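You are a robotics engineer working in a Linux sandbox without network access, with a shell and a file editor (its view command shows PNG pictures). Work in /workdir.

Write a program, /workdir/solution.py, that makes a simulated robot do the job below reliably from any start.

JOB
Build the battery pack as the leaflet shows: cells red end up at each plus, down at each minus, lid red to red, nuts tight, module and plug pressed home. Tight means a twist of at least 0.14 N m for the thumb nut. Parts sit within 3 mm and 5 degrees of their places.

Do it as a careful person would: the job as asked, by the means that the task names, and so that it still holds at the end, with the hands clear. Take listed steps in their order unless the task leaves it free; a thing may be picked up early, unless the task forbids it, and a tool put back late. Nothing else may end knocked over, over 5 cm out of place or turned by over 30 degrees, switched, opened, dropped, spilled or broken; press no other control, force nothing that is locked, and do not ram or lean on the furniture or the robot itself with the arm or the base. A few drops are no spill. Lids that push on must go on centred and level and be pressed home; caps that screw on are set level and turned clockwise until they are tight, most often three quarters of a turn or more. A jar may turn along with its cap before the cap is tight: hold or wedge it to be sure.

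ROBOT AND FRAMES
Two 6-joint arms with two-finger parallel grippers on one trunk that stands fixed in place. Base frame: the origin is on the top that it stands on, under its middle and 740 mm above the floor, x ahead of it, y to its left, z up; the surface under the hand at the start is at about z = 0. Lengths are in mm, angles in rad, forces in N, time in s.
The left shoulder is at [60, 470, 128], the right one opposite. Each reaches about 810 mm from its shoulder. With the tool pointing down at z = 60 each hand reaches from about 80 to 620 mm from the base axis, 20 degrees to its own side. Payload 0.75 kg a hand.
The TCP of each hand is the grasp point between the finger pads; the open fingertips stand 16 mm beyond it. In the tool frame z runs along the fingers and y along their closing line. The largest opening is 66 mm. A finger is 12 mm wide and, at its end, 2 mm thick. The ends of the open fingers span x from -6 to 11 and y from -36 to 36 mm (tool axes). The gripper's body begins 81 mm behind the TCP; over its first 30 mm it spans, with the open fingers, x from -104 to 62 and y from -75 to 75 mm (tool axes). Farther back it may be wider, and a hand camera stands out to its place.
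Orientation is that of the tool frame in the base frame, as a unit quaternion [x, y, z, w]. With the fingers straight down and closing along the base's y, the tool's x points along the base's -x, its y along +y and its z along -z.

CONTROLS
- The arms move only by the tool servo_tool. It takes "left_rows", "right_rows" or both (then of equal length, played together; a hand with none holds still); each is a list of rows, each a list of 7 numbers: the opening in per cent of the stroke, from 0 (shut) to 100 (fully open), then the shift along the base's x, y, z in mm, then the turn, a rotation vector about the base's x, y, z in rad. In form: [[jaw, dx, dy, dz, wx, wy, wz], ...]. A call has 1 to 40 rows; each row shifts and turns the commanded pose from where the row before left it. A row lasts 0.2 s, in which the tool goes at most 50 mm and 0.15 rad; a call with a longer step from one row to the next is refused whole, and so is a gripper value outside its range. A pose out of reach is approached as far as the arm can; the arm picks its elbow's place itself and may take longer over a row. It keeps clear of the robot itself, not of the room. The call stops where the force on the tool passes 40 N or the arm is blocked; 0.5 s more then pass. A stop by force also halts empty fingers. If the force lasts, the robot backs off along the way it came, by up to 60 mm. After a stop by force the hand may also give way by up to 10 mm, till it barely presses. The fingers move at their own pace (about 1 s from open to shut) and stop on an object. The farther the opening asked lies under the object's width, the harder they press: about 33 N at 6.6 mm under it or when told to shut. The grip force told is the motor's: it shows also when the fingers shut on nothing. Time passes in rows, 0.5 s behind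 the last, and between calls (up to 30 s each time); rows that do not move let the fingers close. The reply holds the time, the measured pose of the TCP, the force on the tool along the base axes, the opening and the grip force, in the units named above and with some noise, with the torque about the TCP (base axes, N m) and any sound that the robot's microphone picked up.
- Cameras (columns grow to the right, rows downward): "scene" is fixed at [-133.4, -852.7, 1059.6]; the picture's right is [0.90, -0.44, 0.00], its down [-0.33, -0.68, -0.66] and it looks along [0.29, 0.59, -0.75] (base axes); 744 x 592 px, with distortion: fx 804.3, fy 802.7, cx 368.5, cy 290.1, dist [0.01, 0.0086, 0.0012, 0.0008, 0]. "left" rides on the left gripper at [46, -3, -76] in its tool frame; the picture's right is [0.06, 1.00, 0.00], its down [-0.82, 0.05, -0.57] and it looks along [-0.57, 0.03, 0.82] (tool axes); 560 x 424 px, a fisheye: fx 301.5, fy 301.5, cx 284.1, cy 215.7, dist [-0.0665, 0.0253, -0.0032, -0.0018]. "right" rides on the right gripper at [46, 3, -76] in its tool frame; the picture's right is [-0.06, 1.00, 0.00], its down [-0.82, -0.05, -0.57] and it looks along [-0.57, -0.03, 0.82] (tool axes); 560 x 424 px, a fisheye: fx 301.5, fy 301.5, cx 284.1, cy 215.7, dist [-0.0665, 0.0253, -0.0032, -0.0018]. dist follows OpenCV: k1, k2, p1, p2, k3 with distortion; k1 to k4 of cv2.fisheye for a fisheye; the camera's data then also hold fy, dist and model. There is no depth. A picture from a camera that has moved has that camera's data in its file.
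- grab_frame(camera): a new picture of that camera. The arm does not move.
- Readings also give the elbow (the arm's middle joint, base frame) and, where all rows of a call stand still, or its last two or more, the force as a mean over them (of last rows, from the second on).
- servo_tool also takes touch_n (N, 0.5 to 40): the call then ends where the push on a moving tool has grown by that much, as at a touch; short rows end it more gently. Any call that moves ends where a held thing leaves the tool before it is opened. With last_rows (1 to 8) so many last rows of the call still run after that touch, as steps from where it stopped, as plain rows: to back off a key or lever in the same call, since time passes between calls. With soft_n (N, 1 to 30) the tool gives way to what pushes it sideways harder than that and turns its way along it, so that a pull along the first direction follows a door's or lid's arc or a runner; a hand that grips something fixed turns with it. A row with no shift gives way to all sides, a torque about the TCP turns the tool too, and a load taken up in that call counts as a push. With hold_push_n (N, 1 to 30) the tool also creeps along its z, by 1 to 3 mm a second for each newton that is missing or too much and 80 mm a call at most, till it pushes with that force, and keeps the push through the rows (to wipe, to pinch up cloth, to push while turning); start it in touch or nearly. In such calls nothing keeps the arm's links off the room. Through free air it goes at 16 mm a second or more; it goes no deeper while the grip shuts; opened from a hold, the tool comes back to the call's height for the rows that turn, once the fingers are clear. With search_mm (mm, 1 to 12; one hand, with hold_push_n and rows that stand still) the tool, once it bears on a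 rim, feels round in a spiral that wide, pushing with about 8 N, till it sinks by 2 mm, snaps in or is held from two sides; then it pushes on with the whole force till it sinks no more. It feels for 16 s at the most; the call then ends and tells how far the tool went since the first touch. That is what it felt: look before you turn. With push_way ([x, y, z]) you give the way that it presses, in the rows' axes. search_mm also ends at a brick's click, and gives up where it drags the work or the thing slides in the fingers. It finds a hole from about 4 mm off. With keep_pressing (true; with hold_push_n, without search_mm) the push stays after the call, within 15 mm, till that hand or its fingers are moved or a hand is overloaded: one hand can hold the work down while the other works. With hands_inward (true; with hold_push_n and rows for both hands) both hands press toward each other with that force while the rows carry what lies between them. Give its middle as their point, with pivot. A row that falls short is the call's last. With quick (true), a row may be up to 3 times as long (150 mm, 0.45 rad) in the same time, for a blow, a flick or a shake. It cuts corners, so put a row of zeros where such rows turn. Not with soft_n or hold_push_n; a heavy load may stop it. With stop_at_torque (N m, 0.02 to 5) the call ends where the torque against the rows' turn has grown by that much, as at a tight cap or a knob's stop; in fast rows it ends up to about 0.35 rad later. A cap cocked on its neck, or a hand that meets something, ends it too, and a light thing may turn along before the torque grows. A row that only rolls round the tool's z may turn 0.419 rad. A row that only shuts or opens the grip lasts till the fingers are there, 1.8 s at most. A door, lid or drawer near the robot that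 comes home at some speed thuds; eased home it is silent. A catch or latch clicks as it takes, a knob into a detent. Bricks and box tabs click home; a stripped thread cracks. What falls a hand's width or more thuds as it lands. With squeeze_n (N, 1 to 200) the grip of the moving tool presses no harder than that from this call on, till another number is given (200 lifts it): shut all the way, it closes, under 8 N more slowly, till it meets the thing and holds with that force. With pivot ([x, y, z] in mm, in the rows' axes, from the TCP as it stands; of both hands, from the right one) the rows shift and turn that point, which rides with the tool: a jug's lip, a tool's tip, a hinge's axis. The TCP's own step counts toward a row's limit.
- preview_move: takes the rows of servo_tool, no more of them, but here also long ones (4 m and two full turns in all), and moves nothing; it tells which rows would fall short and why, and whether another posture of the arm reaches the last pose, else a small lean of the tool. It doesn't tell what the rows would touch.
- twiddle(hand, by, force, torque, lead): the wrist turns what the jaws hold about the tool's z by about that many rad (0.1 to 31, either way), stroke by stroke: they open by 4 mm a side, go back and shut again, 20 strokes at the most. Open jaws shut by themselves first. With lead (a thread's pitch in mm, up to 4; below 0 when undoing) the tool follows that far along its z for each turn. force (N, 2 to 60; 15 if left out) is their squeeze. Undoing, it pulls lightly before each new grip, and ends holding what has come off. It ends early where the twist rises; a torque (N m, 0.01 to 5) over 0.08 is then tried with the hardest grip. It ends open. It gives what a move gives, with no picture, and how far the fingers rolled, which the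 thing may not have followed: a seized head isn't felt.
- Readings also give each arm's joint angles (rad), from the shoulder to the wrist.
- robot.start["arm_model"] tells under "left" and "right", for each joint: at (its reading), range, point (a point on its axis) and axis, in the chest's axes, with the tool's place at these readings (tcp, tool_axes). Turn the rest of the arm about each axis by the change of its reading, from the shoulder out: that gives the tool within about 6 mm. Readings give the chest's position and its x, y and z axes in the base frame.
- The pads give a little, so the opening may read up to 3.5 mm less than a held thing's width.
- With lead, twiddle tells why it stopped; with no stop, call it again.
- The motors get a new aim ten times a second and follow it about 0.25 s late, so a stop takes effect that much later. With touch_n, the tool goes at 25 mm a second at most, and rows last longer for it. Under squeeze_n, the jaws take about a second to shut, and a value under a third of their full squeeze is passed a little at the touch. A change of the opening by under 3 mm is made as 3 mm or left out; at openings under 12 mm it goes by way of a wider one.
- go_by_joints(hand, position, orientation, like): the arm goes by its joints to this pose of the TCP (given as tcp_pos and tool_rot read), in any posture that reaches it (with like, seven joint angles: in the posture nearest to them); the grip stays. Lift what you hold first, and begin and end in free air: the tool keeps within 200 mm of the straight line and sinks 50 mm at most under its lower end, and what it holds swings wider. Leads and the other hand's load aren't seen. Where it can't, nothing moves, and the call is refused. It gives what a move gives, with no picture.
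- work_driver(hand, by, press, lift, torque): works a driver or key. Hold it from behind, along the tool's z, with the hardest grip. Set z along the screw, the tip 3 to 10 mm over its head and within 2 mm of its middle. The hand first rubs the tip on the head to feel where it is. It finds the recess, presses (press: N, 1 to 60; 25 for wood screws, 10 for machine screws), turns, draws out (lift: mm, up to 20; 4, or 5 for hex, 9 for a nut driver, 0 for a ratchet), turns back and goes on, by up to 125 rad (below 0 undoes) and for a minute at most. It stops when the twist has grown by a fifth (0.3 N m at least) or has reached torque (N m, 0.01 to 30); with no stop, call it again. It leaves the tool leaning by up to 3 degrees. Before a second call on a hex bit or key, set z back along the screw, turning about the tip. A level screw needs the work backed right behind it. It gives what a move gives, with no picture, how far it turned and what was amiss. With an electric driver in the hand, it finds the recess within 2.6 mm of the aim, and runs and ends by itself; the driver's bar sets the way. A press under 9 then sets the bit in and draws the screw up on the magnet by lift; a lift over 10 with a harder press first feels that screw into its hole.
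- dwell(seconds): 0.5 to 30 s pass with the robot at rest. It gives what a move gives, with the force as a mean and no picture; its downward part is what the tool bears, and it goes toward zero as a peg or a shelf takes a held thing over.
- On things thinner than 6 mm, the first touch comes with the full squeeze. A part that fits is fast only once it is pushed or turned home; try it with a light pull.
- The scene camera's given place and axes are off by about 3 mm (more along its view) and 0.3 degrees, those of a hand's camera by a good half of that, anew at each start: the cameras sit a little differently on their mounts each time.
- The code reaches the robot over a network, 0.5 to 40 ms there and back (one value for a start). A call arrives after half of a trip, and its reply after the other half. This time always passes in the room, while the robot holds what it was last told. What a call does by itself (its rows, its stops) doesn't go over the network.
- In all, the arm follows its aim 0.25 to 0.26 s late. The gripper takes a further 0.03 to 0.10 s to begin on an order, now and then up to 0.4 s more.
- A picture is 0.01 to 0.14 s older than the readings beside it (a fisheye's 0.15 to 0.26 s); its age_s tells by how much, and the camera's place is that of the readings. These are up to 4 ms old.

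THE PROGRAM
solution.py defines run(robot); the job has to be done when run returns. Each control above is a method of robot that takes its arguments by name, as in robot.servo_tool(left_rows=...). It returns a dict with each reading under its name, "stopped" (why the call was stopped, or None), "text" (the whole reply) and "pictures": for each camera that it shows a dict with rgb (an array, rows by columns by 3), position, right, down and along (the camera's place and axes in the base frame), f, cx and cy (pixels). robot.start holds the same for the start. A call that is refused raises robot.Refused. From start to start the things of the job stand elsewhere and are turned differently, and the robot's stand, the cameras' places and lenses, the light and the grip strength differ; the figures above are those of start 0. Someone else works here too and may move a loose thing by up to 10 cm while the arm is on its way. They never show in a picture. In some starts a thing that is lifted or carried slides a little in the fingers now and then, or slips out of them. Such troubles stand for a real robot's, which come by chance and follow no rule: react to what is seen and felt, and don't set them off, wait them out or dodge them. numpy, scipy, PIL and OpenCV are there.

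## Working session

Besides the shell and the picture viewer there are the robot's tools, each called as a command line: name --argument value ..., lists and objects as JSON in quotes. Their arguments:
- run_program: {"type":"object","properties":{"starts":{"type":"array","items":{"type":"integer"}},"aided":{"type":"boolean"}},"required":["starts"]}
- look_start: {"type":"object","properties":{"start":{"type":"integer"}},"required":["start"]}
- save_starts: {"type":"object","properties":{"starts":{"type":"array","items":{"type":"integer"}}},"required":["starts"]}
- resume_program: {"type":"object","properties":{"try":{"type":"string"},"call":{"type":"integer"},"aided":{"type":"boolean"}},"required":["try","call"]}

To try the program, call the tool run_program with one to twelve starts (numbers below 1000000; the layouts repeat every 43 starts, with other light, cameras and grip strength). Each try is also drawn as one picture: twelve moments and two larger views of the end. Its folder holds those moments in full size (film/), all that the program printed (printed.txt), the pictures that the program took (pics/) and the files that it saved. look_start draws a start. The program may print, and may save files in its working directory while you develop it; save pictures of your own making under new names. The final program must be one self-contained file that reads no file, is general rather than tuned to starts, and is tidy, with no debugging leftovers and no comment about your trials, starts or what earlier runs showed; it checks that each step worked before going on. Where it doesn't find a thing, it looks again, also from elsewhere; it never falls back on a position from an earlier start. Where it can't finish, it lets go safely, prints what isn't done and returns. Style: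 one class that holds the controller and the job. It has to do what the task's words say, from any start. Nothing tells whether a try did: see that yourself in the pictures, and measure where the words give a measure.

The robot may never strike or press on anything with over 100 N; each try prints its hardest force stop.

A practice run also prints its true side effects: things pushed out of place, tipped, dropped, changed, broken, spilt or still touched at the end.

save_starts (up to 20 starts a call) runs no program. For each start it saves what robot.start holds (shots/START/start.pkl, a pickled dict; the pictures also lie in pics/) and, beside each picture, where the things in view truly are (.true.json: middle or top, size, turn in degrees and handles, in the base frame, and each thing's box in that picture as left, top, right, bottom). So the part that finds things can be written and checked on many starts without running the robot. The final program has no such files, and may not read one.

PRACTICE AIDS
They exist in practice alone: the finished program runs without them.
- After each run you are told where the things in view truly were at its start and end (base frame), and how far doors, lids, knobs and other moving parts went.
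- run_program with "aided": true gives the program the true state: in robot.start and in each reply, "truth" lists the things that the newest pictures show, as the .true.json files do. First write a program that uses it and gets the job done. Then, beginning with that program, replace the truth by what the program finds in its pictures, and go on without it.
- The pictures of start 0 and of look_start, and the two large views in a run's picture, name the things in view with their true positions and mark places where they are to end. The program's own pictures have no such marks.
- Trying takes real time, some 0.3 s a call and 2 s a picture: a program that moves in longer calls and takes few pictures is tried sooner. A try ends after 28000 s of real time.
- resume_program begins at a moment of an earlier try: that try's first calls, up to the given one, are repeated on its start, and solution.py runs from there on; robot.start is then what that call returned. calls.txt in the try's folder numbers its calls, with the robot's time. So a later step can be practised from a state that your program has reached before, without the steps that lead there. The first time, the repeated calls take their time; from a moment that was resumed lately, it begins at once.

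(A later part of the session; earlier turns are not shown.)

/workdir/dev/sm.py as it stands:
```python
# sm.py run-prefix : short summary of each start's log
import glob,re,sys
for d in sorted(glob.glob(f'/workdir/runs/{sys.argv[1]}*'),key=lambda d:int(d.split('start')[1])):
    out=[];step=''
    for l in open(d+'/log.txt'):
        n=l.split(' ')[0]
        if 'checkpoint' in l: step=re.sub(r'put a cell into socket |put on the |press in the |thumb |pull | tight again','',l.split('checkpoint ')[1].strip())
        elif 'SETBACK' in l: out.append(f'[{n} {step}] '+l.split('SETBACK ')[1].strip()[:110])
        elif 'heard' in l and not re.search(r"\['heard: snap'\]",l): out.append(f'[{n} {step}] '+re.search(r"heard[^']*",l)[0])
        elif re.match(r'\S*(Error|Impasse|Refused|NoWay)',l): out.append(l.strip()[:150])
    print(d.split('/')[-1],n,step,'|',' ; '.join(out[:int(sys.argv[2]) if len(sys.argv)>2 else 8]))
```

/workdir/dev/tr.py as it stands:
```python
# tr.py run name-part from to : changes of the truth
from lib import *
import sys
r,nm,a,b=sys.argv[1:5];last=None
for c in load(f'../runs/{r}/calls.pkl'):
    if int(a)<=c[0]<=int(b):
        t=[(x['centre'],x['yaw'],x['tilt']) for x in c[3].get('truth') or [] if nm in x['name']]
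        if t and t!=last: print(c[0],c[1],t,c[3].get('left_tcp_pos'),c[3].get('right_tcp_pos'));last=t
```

run_program --starts '[44,45,46,47,48,49,50,52,53,54,56,57]' --aided true

```text
start 44: the program ran to its end; ended at 1327 s after 701 calls; force stops 0; side effects: none; picture: runs/041_start44/film.png
truly, at the start (base frame, mm): cell cradle middle [200.0, -100.0, 45.0], turned -177.0 degrees; teal cell middle [258.0, 29.0, 38.0], turned -125.0 degrees; teal cell middle [248.0, 83.0, 38.0], turned -75.0 degrees; teal cell middle [204.0, 21.0, 38.0], turned -25.0 degrees; teal cell middle [226.0, 52.0, 38.0], turned 25.0 degrees; teal cell middle [204.0, 166.0, 9.0], turned 87.0 degrees; teal cell middle [236.0, -2.0, 38.0], turned 125.0 degrees; yellow cell spacer middle [85.0, -253.0, 6.0], turned -137.0 degrees; contact lid middle [265.0, -348.0, 10.0], turned -114.0 degrees; thumb nut middle [368.0, -69.0, 8.0], turned 21.0 degrees; thumb nut middle [381.0, -160.0, 8.0], turned 61.0 degrees; blue protection module middle [94.0, 305.0, 9.0], turned -17.0 degrees; orange link plug middle [357.0, -276.0, 6.0], turned 13.0 degrees; cell stand middle [242.0, 40.0, 10.0], turned -125.0 degrees; battery pack leaflet middle [549.0, -175.0, 133.0], turned -95.0 degrees
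truly, at the end (base frame, mm): cell cradle middle [197.0, -102.0, 45.0], turned -178.0 degrees; teal cell middle [253.0, -99.0, 42.0], turned -133.0 degrees; teal cell middle [142.0, -103.0, 42.0], turned -146.0 degrees; teal cell middle [208.0, -101.0, 42.0], turned 147.0 degrees; teal cell middle [187.0, -102.0, 42.0], turned -29.0 degrees; teal cell middle [164.0, -102.0, 42.0], turned 149.0 degrees; teal cell middle [230.0, -100.0, 42.0], turned 58.0 degrees; yellow cell spacer middle [198.0, -101.0, 69.0], turned -178.0 degrees; contact lid middle [198.0, -102.0, 84.0], turned -178.0 degrees; thumb nut middle [118.0, -105.0, 93.0], turned 23.0 degrees; thumb nut middle [276.0, -99.0, 93.0], turned 28.0 degrees; blue protection module middle [219.0, -101.0, 95.0], turned -178.0 degrees; orange link plug middle [162.0, -104.0, 102.0], turned -179.0 degrees; battery pack leaflet middle [549.0, -175.0, 133.0], turned -95.0 degrees
2 setbacks; real 1025 s

start 45: the program ran to its end; ended at 1318 s after 694 calls; force stops 0; side effects: none; picture: runs/041_start45/film.png
truly, at the start (base frame, mm): 
truly, at the end (base frame, mm): cell cradle middle [354.0, 111.0, 45.0], turned 82.0 degrees; teal cell middle [359.0, 144.0, 42.0], turned 128.0 degrees; teal cell middle [350.0, 78.0, 42.0], turned -47.0 degrees; teal cell middle [347.0, 56.0, 42.0], turned 48.0 degrees; teal cell middle [362.0, 166.0, 42.0], turned 67.0 degrees; teal cell middle [353.0, 100.0, 42.0], turned -31.0 degrees; teal cell middle [356.0, 122.0, 42.0], turned 138.0 degrees; yellow cell spacer middle [355.0, 111.0, 69.0], turned -98.0 degrees; contact lid middle [355.0, 111.0, 84.0], turned 82.0 degrees; thumb nut middle [344.0, 33.0, 93.0], turned 71.0 degrees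; thumb nut middle [365.0, 189.0, 93.0], turned -78.0 degrees; blue protection module middle [352.0, 90.0, 95.0], turned 83.0 degrees; orange link plug middle [359.0, 148.0, 102.0], turned -97.0 degrees; cell stand middle [229.0, 142.0, 10.0], turned -57.0 degrees
1 setbacks; real 983 s

start 46: the program ran to its end; ended at 1416 s after 623 calls; force stops 0; side effects: none; picture: runs/041_start46/film.png
truly, at the start (base frame, mm): cell cradle middle [184.0, -7.0, 45.0], turned -169.0 degrees; teal cell middle [96.0, 120.0, 38.0], turned -130.0 degrees; teal cell middle [90.0, 175.0, 38.0], turned -80.0 degrees; teal cell middle [41.0, 116.0, 38.0], turned -30.0 degrees; teal cell middle [66.0, 146.0, 38.0], turned 20.0 degrees; teal cell middle [196.0, 342.0, 9.0], turned -158.0 degrees; teal cell middle [72.0, 91.0, 38.0], turned 120.0 degrees; yellow cell spacer middle [28.0, -227.0, 6.0], turned 96.0 degrees; contact lid middle [191.0, -200.0, 10.0], turned -95.0 degrees; thumb nut middle [261.0, -185.0, 8.0], turned 4.0 degrees; thumb nut middle [289.0, -118.0, 8.0], turned -99.0 degrees; blue protection module middle [267.0, 276.0, 9.0], turned -169.0 degrees; orange link plug middle [240.0, -114.0, 6.0], turned -4.0 degrees; battery pack leaflet middle [480.0, 143.0, 133.0], turned -100.0 degrees; cell stand middle [81.0, 133.0, 10.0], turned -130.0 degrees
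truly, at the end (base frame, mm): cell cradle middle [184.0, -5.0, 45.0], turned -168.0 degrees; teal cell middle [238.0, 7.0, 42.0], turned -122.0 degrees; teal cell middle [130.0, -16.0, 43.0], turned -160.0 degrees; teal cell middle [195.0, -2.0, 42.0], turned -7.0 degrees; teal cell middle [173.0, -6.0, 43.0], turned 162.0 degrees; teal cell middle [152.0, -11.0, 43.0], turned -2.0 degrees; teal cell middle [217.0, 2.0, 42.0], turned -135.0 degrees; yellow cell spacer middle [184.0, -4.0, 69.0], turned 12.0 degrees; contact lid middle [184.0, -4.0, 84.0], turned -168.0 degrees; thumb nut middle [56.0, -1.0, 10.0], turned -175.0 degrees; thumb nut middle [262.0, 11.0, 93.0], turned -92.0 degrees; blue protection module middle [267.0, 276.0, 9.0], turned -169.0 degrees; orange link plug middle [240.0, -114.0, 6.0], turned -4.0 degrees; battery pack leaflet middle [480.0, 143.0, 133.0], turned -100.0 degrees
Can't go on: can't find the nut
Not done: set on thumb nut 2
Not done: tighten thumb nut 2
Not done: press in the module
Not done: press in the plug
4 setbacks; real 866 s

start 47: the program ran to its end; ended at 1303 s after 671 calls; force stops 0; side effects: none; picture: runs/041_start47/film.png
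truly, at the start (base frame, mm): cell cradle middle [246.0, 34.0, 45.0], turned -90.0 degrees; teal cell middle [184.0, 251.0, 38.0], turned -65.0 degrees; teal cell middle [131.0, 268.0, 38.0], turned -15.0 degrees; teal cell middle [164.0, 200.0, 38.0], turned 35.0 degrees; teal cell middle [148.0, 234.0, 38.0], turned 85.0 degrees; teal cell middle [289.0, 329.0, 9.0], turned 11.0 degrees; teal cell middle [200.0, 217.0, 38.0], turned -175.0 degrees; yellow cell spacer middle [119.0, -115.0, 6.0], turned -44.0 degrees; contact lid middle [282.0, -250.0, 10.0], turned -81.0 degrees; thumb nut middle [325.0, -80.0, 8.0], turned 117.0 degrees; thumb nut middle [340.0, -219.0, 8.0], turned -103.0 degrees; blue protection module middle [286.0, 454.0, 9.0], turned 109.0 degrees; orange link plug middle [464.0, -217.0, 6.0], turned -162.0 degrees; battery pack leaflet middle [550.0, 44.0, 133.0], turned -94.0 degrees; cell stand middle [166.0, 243.0, 10.0], turned -65.0 degrees
truly, at the end (base frame, mm): cell cradle middle [248.0, 29.0, 45.0], turned -93.0 degrees; teal cell middle [248.0, 40.0, 42.0], turned 147.0 degrees; teal cell middle [249.0, 62.0, 42.0], turned -41.0 degrees; teal cell middle [245.0, -25.0, 42.0], turned 55.0 degrees; teal cell middle [246.0, -4.0, 42.0], turned 168.0 degrees; teal cell middle [247.0, 18.0, 42.0], turned 143.0 degrees; yellow cell spacer middle [247.0, 29.0, 69.0], turned -93.0 degrees; contact lid middle [248.0, 29.0, 84.0], turned -92.0 degrees; thumb nut middle [244.0, -49.0, 93.0], turned 142.0 degrees; thumb nut middle [252.0, 108.0, 93.0], turned 56.0 degrees; blue protection module middle [249.0, 52.0, 95.0], turned -92.0 degrees; orange link plug middle [246.0, -7.0, 102.0], turned 87.0 degrees; cell stand middle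 [167.0, 243.0, 10.0], turned -65.0 degrees
2 setbacks; real 960 s

start 48: the program ran to its end; ended at 1526 s after 810 calls; force stops 0; side effects: none; picture: runs/041_start48/film.png
truly, at the start (base frame, mm): cell cradle middle [229.0, -11.0, 45.0], turned 39.0 degrees; teal cell middle [177.0, 232.0, 38.0], turned -105.0 degrees; teal cell middle [149.0, 279.0, 38.0], turned -55.0 degrees; teal cell middle [246.0, 163.0, 9.0], turned 73.0 degrees; teal cell middle [139.0, 242.0, 38.0], turned 45.0 degrees; teal cell middle [187.0, 268.0, 38.0], turned 95.0 degrees; teal cell middle [167.0, 195.0, 38.0], turned 145.0 degrees; yellow cell spacer middle [27.0, -161.0, 6.0], turned -92.0 degrees; contact lid middle [293.0, -288.0, 10.0], turned -50.0 degrees; thumb nut middle [399.0, -74.0, 8.0], turned -21.0 degrees; thumb nut middle [408.0, -133.0, 8.0], turned -155.0 degrees; blue protection module middle [326.0, 205.0, 9.0], turned -46.0 degrees; orange link plug middle [426.0, -282.0, 6.0], turned 143.0 degrees; battery pack leaflet middle [552.0, 9.0, 133.0], turned -86.0 degrees; cell stand middle [158.0, 237.0, 10.0], turned -105.0 degrees
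truly, at the end (base frame, mm): cell cradle middle [225.0, -9.0, 45.0], turned 42.0 degrees; teal cell middle [233.0, -1.0, 42.0], turned -131.0 degrees; teal cell middle [249.0, 13.0, 42.0], turned 51.0 degrees; teal cell middle [265.0, 28.0, 42.0], turned -172.0 degrees; yellow cell spacer middle [224.0, -9.0, 69.0], turned -139.0 degrees; contact lid middle [225.0, -9.0, 84.0], turned 42.0 degrees; thumb nut middle [165.0, -61.0, 93.0], turned -54.0 degrees; thumb nut middle [284.0, 44.0, 93.0], turned 179.0 degrees; blue protection module middle [209.0, -24.0, 95.0], turned 42.0 degrees; orange link plug middle [252.0, 15.0, 102.0], turned 40.0 degrees; cell stand middle [158.0, 237.0, 10.0], turned -106.0 degrees
3 setbacks; real 1096 s

start 49: the program ran to its end; ended at 1156 s after 580 calls; force stops 0; side effects: none; picture: runs/041_start49/film.png
truly, at the start (base frame, mm): cell cradle middle [175.0, -32.0, 45.0], turned 36.0 degrees; teal cell middle [183.0, 227.0, 38.0], turned -61.0 degrees; teal cell middle [130.0, 241.0, 38.0], turned -11.0 degrees; teal cell middle [166.0, 175.0, 38.0], turned 39.0 degrees; teal cell middle [148.0, 208.0, 38.0], turned 89.0 degrees; teal cell middle [314.0, 200.0, 9.0], turned -22.0 degrees; teal cell middle [201.0, 194.0, 38.0], turned -171.0 degrees; yellow cell spacer middle [75.0, -234.0, 6.0], turned -88.0 degrees; contact lid middle [274.0, -249.0, 10.0], turned -103.0 degrees; thumb nut middle [322.0, -89.0, 8.0], turned 83.0 degrees; thumb nut middle [351.0, -261.0, 8.0], turned 27.0 degrees; blue protection module middle [314.0, 397.0, 9.0], turned -98.0 degrees; orange link plug middle [462.0, -280.0, 6.0], turned 48.0 degrees; battery pack leaflet middle [507.0, 24.0, 133.0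], turned -94.0 degrees; cell stand middle [166.0, 218.0, 10.0], turned -61.0 degrees
truly, at the end (base frame, mm): cell cradle middle [176.0, -35.0, 45.0], turned 32.0 degrees; teal cell middle [167.0, -40.0, 42.0], turned 78.0 degrees; teal cell middle [223.0, -5.0, 42.0], turned -83.0 degrees; teal cell middle [130.0, -64.0, 42.0], turned -3.0 degrees; teal cell middle [186.0, -29.0, 42.0], turned 2.0 degrees; teal cell middle [204.0, -17.0, 42.0], turned 30.0 degrees; teal cell middle [148.0, -53.0, 42.0], turned 88.0 degrees; yellow cell spacer middle [177.0, -35.0, 69.0], turned -148.0 degrees; contact lid middle [177.0, -36.0, 84.0], turned 32.0 degrees; thumb nut middle [110.0, -77.0, 93.0], turned 59.0 degrees; thumb nut middle [243.0, 8.0, 93.0], turned 53.0 degrees; blue protection module middle [159.0, -47.0, 95.0], turned 32.0 degrees; orange link plug middle [207.0, -16.0, 102.0], turned -147.0 degrees; cell stand middle [166.0, 218.0, 10.0], turned -61.0 degrees
1 setbacks; real 863 s

start 50: the program ran to its end; ended at 1255 s after 699 calls; force stops 0; side effects: none; picture: runs/041_start50/film.png
truly, at the start (base frame, mm): cell cradle middle [241.0, 64.0, 45.0], turned 63.0 degrees; teal cell middle [331.0, 300.0, 9.0], turned 168.0 degrees; teal cell middle [221.0, 322.0, 38.0], turned -44.0 degrees; teal cell middle [216.0, 246.0, 38.0], turned 6.0 degrees; teal cell middle [219.0, 284.0, 38.0], turned 56.0 degrees; teal cell middle [261.0, 319.0, 38.0], turned 106.0 degrees; teal cell middle [256.0, 243.0, 38.0], turned 156.0 degrees; yellow cell spacer middle [120.0, -54.0, 6.0], turned 92.0 degrees; contact lid middle [223.0, -165.0, 10.0], turned -108.0 degrees; thumb nut middle [344.0, -61.0, 8.0], turned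 -90.0 degrees; thumb nut middle [419.0, -108.0, 8.0], turned -54.0 degrees; blue protection module middle [287.0, 465.0, 9.0], turned -44.0 degrees; orange link plug middle [427.0, -158.0, 6.0], turned -31.0 degrees; battery pack leaflet middle [495.0, 144.0, 133.0], turned -86.0 degrees; cell stand middle [239.0, 283.0, 10.0], turned -94.0 degrees
truly, at the end (base frame, mm): cell cradle middle [240.0, 63.0, 45.0], turned 64.0 degrees; teal cell middle [255.0, 92.0, 43.0], turned 153.0 degrees; teal cell middle [265.0, 112.0, 43.0], turned -127.0 degrees; teal cell middle [235.0, 53.0, 43.0], turned 28.0 degrees; teal cell middle [245.0, 73.0, 43.0], turned 32.0 degrees; teal cell middle [216.0, 14.0, 43.0], turned -12.0 degrees; teal cell middle [226.0, 34.0, 43.0], turned 88.0 degrees; yellow cell spacer middle [241.0, 63.0, 69.0], turned 63.0 degrees; contact lid middle [240.0, 63.0, 85.0], turned 63.0 degrees; thumb nut middle [206.0, -8.0, 93.0], turned -97.0 degrees; thumb nut middle [419.0, -108.0, 8.0], turned -54.0 degrees; blue protection module middle [287.0, 465.0, 9.0], turned -44.0 degrees; orange link plug middle [427.0, -158.0, 6.0], turned -31.0 degrees; cell stand middle [238.0, 283.0, 10.0], turned -94.0 degrees; battery pack leaflet middle [495.0, 144.0, 133.0], turned -86.0 degrees
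Can't go on: a thumb nut doesn't get tight
Not done: tighten thumb nut 1
Not done: set on thumb nut 2
Not done: tighten thumb nut 2
Not done: press in the module
Not done: press in the plug
5 setbacks; real 946 s

start 52: the program ran to its end; ended at 1242 s after 623 calls; force stops 0; side effects: none; picture: runs/041_start52/film.png
truly, at the start (base frame, mm): 
truly, at the end (base frame, mm): cell cradle middle [229.0, 24.0, 45.0], turned -56.0 degrees; teal cell middle [198.0, 69.0, 42.0], turned 169.0 degrees; teal cell middle [259.0, -22.0, 42.0], turned -36.0 degrees; teal cell middle [247.0, -4.0, 42.0], turned 38.0 degrees; teal cell middle [235.0, 14.0, 42.0], turned 93.0 degrees; teal cell middle [223.0, 33.0, 42.0], turned -18.0 degrees; teal cell middle [211.0, 51.0, 42.0], turned 162.0 degrees; yellow cell spacer middle [229.0, 24.0, 69.0], turned 124.0 degrees; contact lid middle [229.0, 24.0, 84.0], turned -56.0 degrees; thumb nut middle [185.0, 89.0, 93.0], turned -23.0 degrees; thumb nut middle [273.0, -42.0, 93.0], turned 169.0 degrees; blue protection module middle [216.0, 42.0, 95.0], turned -56.0 degrees; orange link plug middle [249.0, -7.0, 102.0], turned 124.0 degrees; cell stand middle [264.0, 203.0, 10.0], turned -88.0 degrees
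2 setbacks; real 916 s

start 53: the program ran to its end; ended at 1253 s after 656 calls; force stops 0; side effects: none; picture: runs/041_start53/film.png
truly, at the start (base frame, mm): cell cradle middle [442.0, 349.0, 45.0], turned -53.0 degrees; teal cell middle [163.0, 184.0, 38.0], turned -91.0 degrees; teal cell middle [124.0, 223.0, 38.0], turned -41.0 degrees; teal cell middle [122.0, 147.0, 38.0], turned 9.0 degrees; teal cell middle [123.0, 185.0, 38.0], turned 59.0 degrees; teal cell middle [164.0, 222.0, 38.0], turned 109.0 degrees; teal cell middle [162.0, 146.0, 38.0], turned 159.0 degrees; yellow cell spacer middle [232.0, -4.0, 6.0], turned -128.0 degrees; contact lid middle [220.0, -249.0, 10.0], turned -113.0 degrees; thumb nut middle [324.0, -118.0, 8.0], turned 17.0 degrees; thumb nut middle [326.0, -221.0, 8.0], turned 154.0 degrees; blue protection module middle [305.0, 366.0, 9.0], turned 19.0 degrees; orange link plug middle [364.0, -309.0, 6.0], turned 126.0 degrees; battery pack leaflet middle [528.0, -28.0, 133.0], turned -95.0 degrees; cell stand middle [143.0, 185.0, 10.0], turned -91.0 degrees
truly, at the end (base frame, mm): cell cradle middle [437.0, 345.0, 45.0], turned -57.0 degrees; teal cell middle [455.0, 317.0, 42.0], turned -176.0 degrees; teal cell middle [467.0, 298.0, 42.0], turned -21.0 degrees; yellow cell spacer middle [436.0, 344.0, 69.0], turned -57.0 degrees; contact lid middle [437.0, 344.0, 84.0], turned -56.0 degrees; thumb nut middle [393.0, 411.0, 93.0], turned 20.0 degrees; thumb nut middle [480.0, 279.0, 93.0], turned 180.0 degrees; blue protection module middle [424.0, 363.0, 95.0], turned -56.0 degrees; orange link plug middle [457.0, 314.0, 102.0], turned 124.0 degrees; cell stand middle [143.0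, 184.0, 10.0], turned -91.0 degrees
0 setbacks; real 948 s

start 54: the program ran to its end; ended at 1286 s after 669 calls; force stops 0; side effects: none; picture: runs/041_start54/film.png
truly, at the start (base frame, mm): cell cradle middle [167.0, -29.0, 45.0], turned -176.0 degrees; teal cell middle [129.0, 120.0, 38.0], turned -60.0 degrees; teal cell middle [76.0, 133.0, 38.0], turned -10.0 degrees; teal cell middle [114.0, 67.0, 38.0], turned 40.0 degrees; teal cell middle [95.0, 100.0, 38.0], turned 90.0 degrees; teal cell middle [228.0, 221.0, 9.0], turned -13.0 degrees; teal cell middle [148.0, 88.0, 38.0], turned -170.0 degrees; yellow cell spacer middle [-10.0, -160.0, 6.0], turned -57.0 degrees; contact lid middle [223.0, -232.0, 10.0], turned -84.0 degrees; thumb nut middle [321.0, -162.0, 8.0], turned -64.0 degrees; thumb nut middle [312.0, -261.0, 8.0], turned -144.0 degrees; blue protection module middle [126.0, 335.0, 9.0], turned 3.0 degrees; orange link plug middle [391.0, -307.0, 6.0], turned 60.0 degrees; battery pack leaflet middle [437.0, 81.0, 133.0], turned -90.0 degrees; cell stand middle [112.0, 110.0, 10.0], turned -60.0 degrees
truly, at the end (base frame, mm): cell cradle middle [170.0, -30.0, 45.0], turned 179.0 degrees; teal cell middle [181.0, -30.0, 42.0], turned 29.0 degrees; teal cell middle [203.0, -31.0, 42.0], turned 53.0 degrees; teal cell middle [224.0, -32.0, 42.0], turned 142.0 degrees; teal cell middle [115.0, -29.0, 42.0], turned 178.0 degrees; teal cell middle [137.0, -29.0, 42.0], turned -29.0 degrees; teal cell middle [159.0, -29.0, 42.0], turned -127.0 degrees; yellow cell spacer middle [170.0, -29.0, 69.0], turned 178.0 degrees; contact lid middle [170.0, -29.0, 84.0], turned 179.0 degrees; thumb nut middle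 [91.0, -28.0, 93.0], turned 149.0 degrees; thumb nut middle [249.0, -32.0, 93.0], turned -154.0 degrees; blue protection module middle [191.0, -30.0, 95.0], turned 178.0 degrees; orange link plug middle [134.0, -29.0, 102.0], turned 179.0 degrees; battery pack leaflet middle [437.0, 81.0, 133.0], turned -90.0 degrees
2 setbacks; real 966 s

start 56: the program ran to its end; ended at 1172 s after 603 calls; force stops 1, the hardest at 43 N; side effects: none; picture: runs/041_start56/film.png
truly, at the start (base frame, mm): 
truly, at the end (base frame, mm): cell cradle middle [202.0, 39.0, 45.0], turned -101.0 degrees; teal cell middle [205.0, 50.0, 42.0], turned 138.0 degrees; teal cell middle [191.0, -14.0, 42.0], turned -112.0 degrees; teal cell middle [195.0, 7.0, 42.0], turned 43.0 degrees; teal cell middle [200.0, 29.0, 42.0], turned 49.0 degrees; teal cell middle [213.0, 93.0, 42.0], turned -36.0 degrees; teal cell middle [209.0, 71.0, 42.0], turned 104.0 degrees; yellow cell spacer middle [202.0, 40.0, 69.0], turned 78.0 degrees; contact lid middle [202.0, 39.0, 84.0], turned -102.0 degrees; thumb nut middle [187.0, -38.0, 93.0], turned 158.0 degrees; thumb nut middle [218.0, 117.0, 93.0], turned -92.0 degrees; blue protection module middle [207.0, 61.0, 95.0], turned -102.0 degrees; orange link plug middle [196.0, 4.0, 102.0], turned -103.0 degrees; cell stand middle [214.0, 241.0, 10.0], turned -115.0 degrees
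1 setbacks; real 888 s

start 57: the program ran to its end; ended at 1304 s after 688 calls; force stops 0; side effects: none; picture: runs/041_start57/film.png
truly, at the start (base frame, mm): cell cradle middle [213.0, 6.0, 45.0], turned -95.0 degrees; teal cell middle [199.0, 216.0, 38.0], turned -56.0 degrees; teal cell middle [144.0, 225.0, 38.0], turned -6.0 degrees; teal cell middle [187.0, 162.0, 38.0], turned 44.0 degrees; teal cell middle [166.0, 194.0, 38.0], turned 94.0 degrees; teal cell middle [358.0, 306.0, 9.0], turned 0.0 degrees; teal cell middle [220.0, 184.0, 38.0], turned -166.0 degrees; yellow cell spacer middle [116.0, -52.0, 6.0], turned -79.0 degrees; contact lid middle [176.0, -225.0, 10.0], turned 168.0 degrees; thumb nut middle [347.0, -74.0, 8.0], turned 1.0 degrees; thumb nut middle [319.0, -200.0, 8.0], turned -43.0 degrees; blue protection module middle [131.0, 320.0, 9.0], turned -141.0 degrees; orange link plug middle [396.0, -280.0, 6.0], turned 128.0 degrees; battery pack leaflet middle [548.0, 55.0, 133.0], turned -94.0 degrees; cell stand middle [182.0, 205.0, 10.0], turned -56.0 degrees
truly, at the end (base frame, mm): cell cradle middle [216.0, 4.0, 45.0], turned -97.0 degrees; teal cell middle [218.0, 14.0, 42.0], turned 142.0 degrees; teal cell middle [220.0, 36.0, 42.0], turned -47.0 degrees; teal cell middle [223.0, 58.0, 42.0], turned 48.0 degrees; teal cell middle [209.0, -51.0, 42.0], turned 69.0 degrees; teal cell middle [212.0, -29.0, 42.0], turned 4.0 degrees; teal cell middle [215.0, -7.0, 42.0], turned 138.0 degrees; yellow cell spacer middle [216.0, 4.0, 69.0], turned 82.0 degrees; contact lid middle [216.0, 5.0, 84.0], turned -97.0 degrees; thumb nut middle [206.0, -74.0, 93.0], turned -21.0 degrees; thumb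 nut middle [227.0, 82.0, 93.0], turned -56.0 degrees; blue protection module middle [219.0, 26.0, 95.0], turned -97.0 degrees; orange link plug middle [211.0, -31.0, 102.0], turned 81.0 degrees; cell stand middle [182.0, 205.0, 10.0], turned -56.0 degrees
1 setbacks; real 960 s
```

```bash
cd /workdir/dev; export OMP_NUM_THREADS=1; python sm.py 041; python chk.py 041
```

```text
041_start44 700 end | [196 spacer] the spacer is not where it was ; [485 set on nut 2] the nut doesn't go into its place
041_start45 693 end | [400 tighten nut 1] the cradle is not where it was
041_start46 621 set on nut 2 | [312 set on nut 1] heard: thud ; [314 set on nut 1] the nut is not where it was ; [445 set on nut 2] the nut is not where it was ; [454 set on nut 2] the nut is not where it was ; [514 tighten nut 2] the nut is not where it was ; [619 set on nut 2] Impasse can't find the nut
041_start47 669 end | [221 spacer] the spacer is not where it was ; [551 module] heard: thud ; [551 module] the left arm was stopped: stopped in row 15 (left hand): the held thing left the tool; the commanded pose is n
041_start48 809 end | [188 4] the cell sits askew in the fingers ; [195 4] the cell sits askew in the fingers ; [200 4] the cell sits askew in the fingers
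041_start49 579 end | [491 module] the module is not where it was
041_start50 697 tighten nut 1 | [286 tighten nut 1] heard: thud ; [288 tighten nut 1] the nut is not where it was ; [303 set on nut 1] the nut is not where it was ; [384 set on nut 1] the nut doesn't go into its place ; [398 tighten nut 1] the fingers missed the nut ; [414 tighten nut 1] the fingers missed the nut ; [693 tighten nut 1] Impasse a thumb nut doesn't get tight
041_start52 622 end | [205 spacer] the right arm was stopped: stopped in row 12 (right hand): the held thing left the tool; the commanded pose is ; [581 plug] the plug is not where it was
041_start53 655 end | 
041_start54 668 end | [254 set on nut 1] the nut is not where it was ; [339 tighten nut 1] the cradle is not where it was
041_start56 602 end | [560 plug] the right arm was stopped: stopped in row 4 (right hand): the force on the tool passed its limit at 43 N (the 
041_start57 687 end | [582 module] the module is not where it was
041_start44 12 worst 1.4 mm 1 deg {} cradle moved 4 mm -1 deg [0.2, 0.19, 0.24, 0.11, 0.22] Fmax 18
041_start45 12 worst 1.4 mm 4 deg {'plug': (np.float64(1.3503882874318627), 4)} cradle moved 14 mm -7 deg [0.16, 0.18, 0.26, 0.21, 0.21] Fmax 17
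041_start46 12 worst 296.0 mm 90 deg {'module': (np.float64(296.03863737162646), 1.0), 'plug': (np.float64(166.85682538218487), 90), 'n1': (np.float64(7.208274014197991), 89)} cradle moved 2 mm 1 deg [0.18, 0.28] Fmax 13
041_start47 12 worst 1.3 mm 1 deg {} cradle moved 5 mm -3 deg [0.12, 0.22, 0.16, 0.23, 0.19] Fmax 16
041_start48 12 worst 1.5 mm 2 deg {} cradle moved 4 mm 3 deg [0.18, 0.14, 0.17, 0.15, 0.16, 0.18] Fmax 20
041_start49 12 worst 1.7 mm 1 deg {} cradle moved 3 mm -4 deg [0.19, 0.2, 0.2, 0.2] Fmax 27
041_start50 11 worst 434.2 mm 180 deg {'module': (np.float64(434.2224206814976), 108.0), 'plug': (np.float64(320.5017655869375), 90), 'n0': (np.float64(0.681754214806844), 180)} cradle moved 1 mm 1 deg [] Fmax 15
041_start52 12 worst 1.2 mm 0 deg {} cradle moved 1 mm 0 deg [0.18, 0.17, 0.17, 0.13, 0.18] Fmax 17
041_start53 12 worst 1.7 mm 1 deg {} cradle moved 6 mm -4 deg [0.2, 0.17, 0.24, 0.27] Fmax 18
041_start54 12 worst 1.7 mm 1 deg {} cradle moved 3 mm -5 deg [0.15, 0.18, 0.14, 0.19, 0.14, 0.16] Fmax 16
041_start56 12 worst 1.5 mm 2 deg {} cradle moved 9 mm -4 deg [0.21, 0.17, 0.16, 0.2] Fmax 31
041_start57 12 worst 1.5 mm 2 deg {} cradle moved 4 mm -2 deg [0.12, 0.19, 0.16, 0.11, 0.11, 0.17, 0.17] Fmax 18
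```

```bash
cd /workdir/dev; export OMP_NUM_THREADS=1; awk '$1>=290 && $1<=320' ../runs/041_start46/log.txt | cut -c1-220; python tr.py ../runs/041_start46 nut 280 620 | head -80
```

```text
290    fit r 0.5mm 0.07deg cr0:0.73 nu10:0.83 nu11:0.83 0.1s
290   seen nu11 0.83 0.88 1340
292    fit r 0.3mm 0.04deg cr0:0.53 nu10:0.85 nu11:0.84 0.1s
292   seen nu11 0.84 0.87 2059
294   nudge [-1.  -0.3 -0.3] F [-2. -1.  1.] w 32.1
295   set_jaw F [-0. -2.  3.] w 19.5
297    fit r 0.3mm 0.08deg cr0:0.65 ce5:0.91 ce7:0.95 sp8:0.71 nu10:0.80 nu11:1.00 0.1s
297   seen nu11 1.00 0.76 2720
299    fit r 1.2mm 0.09deg cr0:0.98 st1:1.00 sp8:0.67 li9:0.49 nu11:0.82 0.3s
299   seen nu11 0.82 0.76 2697
299    fit r 0.0mm 0.00deg cr0:0.98 st1:1.00 sp8:0.11 li9:0.49 nu11:0.80 0.2s
299   seen nu11 0.80 0.76 2703
299   seen cr0 0.98 0.94 5861
301    fit r 0.3mm 0.14deg cr0:0.76 st1:0.99 sp8:0.50 li9:0.55 nu11:0.69 0.2s
301   seen nu11 0.69 0.74 2705
301   seen cr0 0.76 0.94 6938
303   nudge [-0.4 -1.  -3.8] F [-1.  0. -1.] w 19.5
304   nudge [-0.4 -1.4 -1.3] F [-2. -3. -2.] w 19.5
305   nudge [0.9 1.9 1.9] F [-2. -7. -1.] w 19.5
306   nudge [ 0.5  0.3 -0.5] F [2. 6. 0.] w 19.5
307   nudge [ 0.1  0.  -0.2] F [3. 5. 2.] w 19.5
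308   nudge [-0.2 -0.4  0.8] F [2. 3. 1.] w 19.5
310    fit r 0.3mm 0.07deg cr0:0.71 st1:0.99 sp8:0.68 li9:0.56 nu11:0.81 0.2s
310   seen nu11 0.81 0.72 2706
310   seen cr0 0.71 0.94 8104
310   thread True lower True [0.6 0.6]
311   nudge [0.6 0.2 4.5] F [-2. -5. -2.] w 19.5
312 ! servo_tool ['heard: thud'] None
314    fit r 0.4mm 0.10deg cr0:0.96 st1:1.00 li9:0.47 nu11:0.10 mo12:0.35 0.2s
314   seen cr0 0.96 0.94 4835
314   seen nu11 0.10 0.21 1386 NOT [ 20.  79. -88.]
314    fit r 0.1mm 0.03deg cr0:0.98 st1:1.00 li9:0.47 nu11:0.07 mo12:0.35 0.1s
314   seen nu11 0.07 0.21 1387 NOT [ 20.  79. -88.]
314   spot r nu11 True 0.93 [286.  81.   0.] [-2.  3.  2.]
314    fit r 0.1mm 0.02deg cr0:0.97 st1:1.00 li9:0.55 nu11:0.37 mo12:0.35 0.1s
314 SETBACK the nut is not where it was
315 ! go_by_joints [] None
316 ! go_by_joints [] None
316 == checkpoint set on thumb nut 1
320    fit l 1.0mm 0.16deg cr0:0.64 st1:0.71 sp8:0.93 li9:0.81 nu10:0.98 pl13:0.73 0.2s
320    fit l 0.4mm 0.07deg cr0:0.65 st1:0.71 sp8:0.94 li9:0.80 nu10:0.98 nu11:0.12 pl13:0.73 0.1s
320   seen nu11 0.12 0.13 684 NOT [ 20.  79. -88.]
320   spot l nu11 True 0.91 [286.  82.   0.] [-2.  2.  2.]
320    fit l 0.5mm 0.09deg cr0:0.65 st1:0.71 sp8:0.93 li9:0.83 nu10:0.98 nu11:0.51 pl13:0.77 0.1s
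320 == checkpoint set on thumb nut 1
320   choose nu10 right -1.0 0.15 direct
280 servo_tool [([261.0, -185.0, 8.0], 4.0, 0), ([289.0, -118.0, 8.0], -99.0, 0)] [307.9, 471.6, 239.1] [181.4, 0.4, 91.3]
295 servo_tool [([260.0, -185.0, 8.0], 5.0, 1), ([289.0, -118.0, 8.0], -99.0, 0)] [307.9, 471.6, 239.1] [257.9, -172.7, 22.2]
296 servo_tool [([263.0, -182.0, 50.0], 4.0, 1), ([289.0, -118.0, 8.0], -99.0, 0)] [307.9, 471.6, 239.1] [260.3, -169.2, 64.7]
298 servo_tool [([262.0, 9.0, 131.0], 13.0, 0), ([289.0, -118.0, 8.0], -99.0, 0)] [307.9, 471.6, 239.1] [257.0, 21.0, 144.7]
300 servo_tool [([262.0, 8.0, 109.0], 13.0, 0), ([289.0, -118.0, 8.0], -99.0, 0)] [307.9, 471.6, 239.1] [256.9, 20.7, 122.8]
302 servo_tool [([261.0, 10.0, 106.0], 13.0, 0), ([289.0, -118.0, 8.0], -99.0, 0)] [307.9, 471.6, 239.1] [256.2, 22.6, 120.7]
303 servo_tool [([262.0, 8.0, 98.0], 14.0, 0), ([289.0, -118.0, 8.0], -99.0, 0)] [307.9, 471.6, 239.1] [256.8, 20.3, 111.7]
304 servo_tool [([262.0, 8.0, 100.0], 14.0, 0), ([289.0, -118.0, 8.0], -99.0, 0)] [307.9, 471.6, 239.1] [256.8, 19.9, 114.2]
305 servo_tool [([263.0, 11.0, 104.0], 14.0, 1), ([289.0, -118.0, 8.0], -99.0, 0)] [307.9, 471.6, 239.1] [257.9, 23.0, 117.6]
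306 servo_tool [([262.0, 9.0, 101.0], 14.0, 0), ([289.0, -118.0, 8.0], -99.0, 0)] [307.9, 471.6, 239.1] [257.6, 21.6, 115.1]
307 servo_tool [([262.0, 8.0, 99.0], 16.0, 2), ([289.0, -118.0, 8.0], -99.0, 0)] [307.9, 471.6, 239.1] [257.2, 21.3, 113.4]
308 servo_tool [([262.0, 8.0, 98.0], 16.0, 0), ([289.0, -118.0, 8.0], -99.0, 0)] [307.9, 471.6, 239.1] [256.9, 20.9, 111.9]
311 servo_tool [([263.0, 10.0, 102.0], 16.0, 0), ([289.0, -118.0, 8.0], -99.0, 0)] [307.9, 471.6, 239.1] [258.1, 22.4, 116.4]
312 servo_tool [([284.0, 82.0, 10.0], 96.0, 90), ([289.0, -118.0, 8.0], -99.0, 0)] [307.9, 471.6, 239.1] [258.5, 22.6, 116.9]
313 servo_tool [([284.0, 84.0, 10.0], 96.0, 90), ([289.0, -118.0, 8.0], -99.0, 0)] [307.9, 471.6, 239.1] [258.4, 22.0, 163.4]
329 servo_tool [([284.0, 84.0, 10.0], 96.0, 90), ([289.0, -117.0, 8.0], -100.0, 1)] [313.2, 469.6, 237.4] [288.1, -109.3, 22.9]
330 servo_tool [([284.0, 84.0, 10.0], 96.0, 90), ([289.0, -118.0, 44.0], -100.0, 1)] [313.2, 469.3, 237.5] [287.2, -109.8, 59.5]
332 servo_tool [([284.0, 84.0, 10.0], 96.0, 90), ([265.0, 6.0, 131.0], -33.0, 0)] [313.0, 469.5, 237.5] [259.1, 16.8, 148.7]
334 servo_tool [([284.0, 84.0, 10.0], 96.0, 90), ([262.0, 10.0, 105.0], -33.0, 1)] [313.0, 469.6, 237.5] [256.3, 20.9, 123.0]
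336 servo_tool [([284.0, 84.0, 10.0], 96.0, 90), ([262.0, 10.0, 100.0], -33.0, 1)] [312.9, 469.6, 237.5] [256.3, 20.3, 118.5]
337 servo_tool [([284.0, 84.0, 10.0], 96.0, 90), ([262.0, 8.0, 98.0], -33.0, 0)] [312.8, 469.7, 237.5] [256.4, 18.4, 115.7]
340 servo_tool [([284.0, 84.0, 10.0], 96.0, 90), ([262.0, 8.0, 99.0], -33.0, 0)] [312.8, 469.8, 237.5] [256.7, 19.0, 116.6]
341 servo_tool [([284.0, 84.0, 10.0], 96.0, 90), ([262.0, 8.0, 98.0], -33.0, 0)] [312.7, 469.8, 237.6] [256.8, 19.5, 116.8]
356 servo_tool [([284.0, 84.0, 10.0], 96.0, 90), ([262.0, 9.0, 98.0], -32.0, 1)] [265.9, 13.0, 111.1] [312.0, -470.9, 239.3]
357 servo_tool [([284.0, 84.0, 10.0], 96.0, 90), ([262.0, 10.0, 97.0], 44.0, 0)] [265.1, 14.1, 110.3] [311.9, -471.0, 239.3]
366 servo_tool [([284.0, 84.0, 10.0], 96.0, 90), ([262.0, 10.0, 96.0], 116.0, 0)] [266.7, 13.7, 111.2] [311.5, -471.1, 239.5]
371 servo_tool [([284.0, 84.0, 10.0], 96.0, 90), ([262.0, 11.0, 97.0], 118.0, 0)] [265.8, 15.4, 111.2] [311.5, -471.2, 239.7]
372 servo_tool [([284.0, 84.0, 10.0], 96.0, 90), ([262.0, 11.0, 96.0], -170.0, 0)] [264.9, 15.3, 110.4] [311.4, -471.5, 239.7]
373 servo_tool [([284.0, 84.0, 10.0], 96.0, 90), ([262.0, 10.0, 96.0], -170.0, 0)] [264.5, 16.0, 110.1] [311.4, -471.5, 239.7]
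377 servo_tool [([284.0, 84.0, 10.0], 96.0, 90), ([262.0, 11.0, 96.0], -170.0, 0)] [265.7, 14.4, 111.0] [311.4, -471.5, 239.8]
378 servo_tool [([284.0, 84.0, 10.0], 96.0, 90), ([262.0, 11.0, 95.0], -107.0, 0)] [265.7, 14.4, 110.2] [311.4, -471.5, 239.8]
387 servo_tool [([284.0, 84.0, 10.0], 96.0, 90), ([261.0, 12.0, 95.0], -25.0, 1)] [267.4, 14.4, 108.4] [311.3, -471.6, 239.9]
388 servo_tool [([284.0, 84.0, 10.0], 96.0, 90), ([262.0, 10.0, 94.0], -25.0, 0)] [265.9, 16.5, 108.5] [311.3, -471.6, 239.9]
393 servo_tool [([284.0, 84.0, 10.0], 96.0, 90), ([262.0, 10.0, 94.0], -24.0, 0)] [265.6, 13.0, 108.5] [311.3, -471.6, 240.0]
394 servo_tool [([284.0, 84.0, 10.0], 96.0, 90), ([262.0, 10.0, 94.0], 43.0, 0)] [266.7, 13.6, 108.0] [311.3, -471.6, 240.0]
399 servo_tool [([284.0, 84.0, 10.0], 96.0, 90), ([262.0, 10.0, 93.0], -170.0, 0)] [266.3, 14.6, 107.4] [311.3, -471.6, 240.0]
407 servo_tool [([284.0, 84.0, 10.0], 96.0, 90), ([262.0, 10.0, 93.0], 179.0, 0)] [265.8, 14.2, 107.7] [311.3, -471.6, 240.0]
408 servo_tool [([284.0, 84.0, 10.0], 96.0, 90), ([262.0, 11.0, 93.0], 168.0, 0)] [265.8, 14.4, 107.8] [311.3, -471.6, 240.0]
409 servo_tool [([284.0, 84.0, 10.0], 96.0, 90), ([262.0, 10.0, 93.0], 156.0, 0)] [265.9, 14.3, 107.7] [311.3, -471.6, 240.0]
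410 servo_tool [([284.0, 84.0, 10.0], 96.0, 90), ([262.0, 10.0, 93.0], 145.0, 0)] [265.9, 14.2, 107.6] [311.3, -471.6, 240.0]
411 servo_tool [([284.0, 84.0, 10.0], 96.0, 90), ([262.0, 11.0, 93.0], 134.0, 0)] [265.9, 14.4, 107.5] [311.3, -471.6, 240.0]
412 servo_tool [([284.0, 84.0, 10.0], 96.0, 90), ([262.0, 11.0, 93.0], 122.0, 0)] [265.9, 14.4, 107.5] [311.3, -471.6, 240.0]
413 servo_tool [([284.0, 84.0, 10.0], 96.0, 90), ([262.0, 11.0, 93.0], 111.0, 0)] [265.8, 14.7, 107.6] [311.3, -471.6, 240.0]
414 servo_tool [([284.0, 84.0, 10.0], 96.0, 90), ([262.0, 11.0, 93.0], 100.0, 0)] [265.8, 14.7, 107.5] [311.3, -471.6, 240.1]
415 servo_tool [([284.0, 84.0, 10.0], 96.0, 90), ([262.0, 11.0, 93.0], 88.0, 0)] [265.8, 14.9, 107.6] [311.3, -471.6, 240.1]
416 servo_tool [([284.0, 84.0, 10.0], 96.0, 90), ([262.0, 11.0, 93.0], 77.0, 0)] [265.8, 14.9, 107.5] [311.3, -471.6, 240.1]
417 servo_tool [([284.0, 84.0, 10.0], 96.0, 90), ([262.0, 11.0, 93.0], 65.0, 0)] [265.7, 14.9, 107.5] [311.3, -471.6, 240.1]
418 servo_tool [([284.0, 84.0, 10.0], 96.0, 90), ([262.0, 11.0, 93.0], 54.0, 0)] [265.7, 14.9, 107.5] [311.3, -471.6, 240.1]
419 servo_tool [([284.0, 84.0, 10.0], 96.0, 90), ([262.0, 11.0, 93.0], 43.0, 0)] [265.7, 15.0, 107.4] [311.3, -471.6, 240.1]
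420 servo_tool [([284.0, 84.0, 10.0], 96.0, 90), ([262.0, 11.0, 93.0], 32.0, 0)] [265.7, 14.9, 107.4] [311.3, -471.6, 240.1]
421 servo_tool [([284.0, 84.0, 10.0], 96.0, 90), ([262.0, 11.0, 93.0], 20.0, 0)] [265.7, 14.9, 107.4] [311.3, -471.6, 240.1]
422 servo_tool [([284.0, 84.0, 10.0], 96.0, 90), ([262.0, 11.0, 93.0], 9.0, 0)] [265.7, 14.9, 107.3] [311.3, -471.6, 240.1]
423 servo_tool [([284.0, 84.0, 10.0], 96.0, 90), ([262.0, 11.0, 93.0], -3.0, 0)] [265.7, 14.9, 107.3] [311.3, -471.6, 240.1]
424 servo_tool [([284.0, 84.0, 10.0], 96.0, 90), ([262.0, 11.0, 93.0], -14.0, 0)] [265.7, 14.9, 107.3] [311.3, -471.6, 240.1]
425 servo_tool [([284.0, 84.0, 10.0], 96.0, 90), ([262.0, 11.0, 93.0], -25.0, 0)] [265.7, 14.9, 107.2] [311.3, -471.6, 240.1]
426 servo_tool [([284.0, 84.0, 10.0], 96.0, 90), ([262.0, 11.0, 93.0], -36.0, 0)] [265.7, 14.9, 107.2] [311.3, -471.6, 240.1]
427 servo_tool [([284.0, 84.0, 10.0], 96.0, 90), ([262.0, 11.0, 93.0], -48.0, 0)] [265.8, 14.9, 107.2] [311.3, -471.6, 240.1]
428 servo_tool [([284.0, 84.0, 10.0], 96.0, 90), ([262.0, 11.0, 93.0], -59.0, 0)] [265.8, 15.0, 107.1] [311.3, -471.6, 240.1]
429 servo_tool [([284.0, 84.0, 10.0], 96.0, 90), ([262.0, 11.0, 93.0], -66.0, 0)] [265.6, 15.0, 107.1] [311.3, -471.6, 240.1]
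430 servo_tool [([284.0, 84.0, 10.0], 96.0, 90), ([262.0, 11.0, 93.0], -75.0, 0)] [265.9, 15.0, 106.9] [311.3, -471.6, 240.1]
431 servo_tool [([284.0, 84.0, 10.0], 96.0, 90), ([262.0, 11.0, 93.0], -85.0, 0)] [266.0, 14.9, 106.9] [311.3, -471.6, 240.1]
438 servo_tool [([284.0, 84.0, 10.0], 96.0, 90), ([262.0, 11.0, 93.0], -92.0, 0)] [266.4, 16.1, 105.6] [311.3, -471.6, 240.1]
468 servo_tool [([284.0, 85.0, 10.0], 97.0, 90), ([262.0, 11.0, 93.0], -92.0, 0)] [286.1, 93.3, 20.1] [311.5, -471.2, 240.5]
469 servo_tool [([281.0, 86.0, 44.0], 99.0, 89), ([262.0, 11.0, 93.0], -92.0, 0)] [284.2, 94.8, 53.2] [311.5, -471.3, 240.6]
471 servo_tool [([146.0, -12.0, 138.0], -54.0, 91), ([262.0, 11.0, 93.0], -92.0, 0)] [152.3, -13.0, 150.9] [311.5, -471.5, 240.8]
472 servo_tool [([108.0, -24.0, 138.0], -83.0, 90), ([262.0, 11.0, 93.0], -92.0, 0)] [111.4, -25.4, 151.1] [311.5, -471.5, 240.8]
474 servo_tool [([105.0, -24.0, 111.0], -82.0, 89), ([262.0, 11.0, 93.0], -92.0, 0)] [108.8, -25.4, 123.6] [311.5, -471.5, 240.8]
476 servo_tool [([106.0, -22.0, 105.0], -81.0, 89), ([262.0, 11.0, 93.0], -92.0, 0)] [109.9, -23.8, 117.5] [311.5, -471.5, 240.8]
477 servo_tool [([105.0, -23.0, 107.0], -81.0, 89), ([262.0, 11.0, 93.0], -92.0, 0)] [108.3, -25.4, 119.5] [311.5, -471.5, 240.8]
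478 servo_tool [([105.0, -23.0, 104.0], -81.0, 89), ([262.0, 11.0, 93.0], -92.0, 0)] [108.7, -25.0, 116.7] [311.6, -471.5, 240.7]
479 servo_tool [([105.0, -24.0, 103.0], -81.0, 89), ([262.0, 11.0, 93.0], -92.0, 0)] [108.7, -25.7, 116.2] [311.6, -471.5, 240.7]
480 servo_tool [([104.0, -24.0, 101.0], -82.0, 89), ([262.0, 11.0, 93.0], -92.0, 0)] [107.9, -26.0, 113.3] [311.6, -471.5, 240.7]
482 servo_tool [([104.0, -23.0, 111.0], -82.0, 89), ([262.0, 11.0, 93.0], -92.0, 0)] [108.0, -24.9, 124.0] [311.6, -471.4, 240.7]
484 servo_tool [([105.0, -24.0, 111.0], -81.0, 89), ([262.0, 11.0, 93.0], -92.0, 0)] [108.7, -26.1, 123.8] [311.6, -471.4, 240.7]
485 servo_tool [([105.0, -23.0, 103.0], -80.0, 89), ([262.0, 11.0, 93.0], -92.0, 0)] [109.1, -25.4, 115.9] [311.6, -471.4, 240.7]
486 servo_tool [([105.0, -22.0, 103.0], -80.0, 89), ([262.0, 11.0, 93.0], -92.0, 0)] [108.8, -24.3, 115.4] [311.6, -471.4, 240.6]
487 servo_tool [([104.0, -22.0, 103.0], -80.0, 89), ([262.0, 11.0, 93.0], -92.0, 0)] [108.2, -23.8, 115.7] [311.6, -471.4, 240.6]
488 servo_tool [([104.0, -24.0, 109.0], -80.0, 89), ([262.0, 11.0, 93.0], -92.0, 0)] [107.9, -25.5, 121.9] [311.6, -471.4, 240.6]
489 servo_tool [([104.0, -23.0, 102.0], -80.0, 89), ([262.0, 11.0, 93.0], -92.0, 0)] [107.9, -25.4, 114.9] [311.6, -471.4, 240.6]
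490 servo_tool [([104.0, -22.0, 101.0], -80.0, 89), ([262.0, 11.0, 93.0], -92.0, 0)] [108.2, -23.7, 113.8] [311.7, -471.4, 240.6]
```

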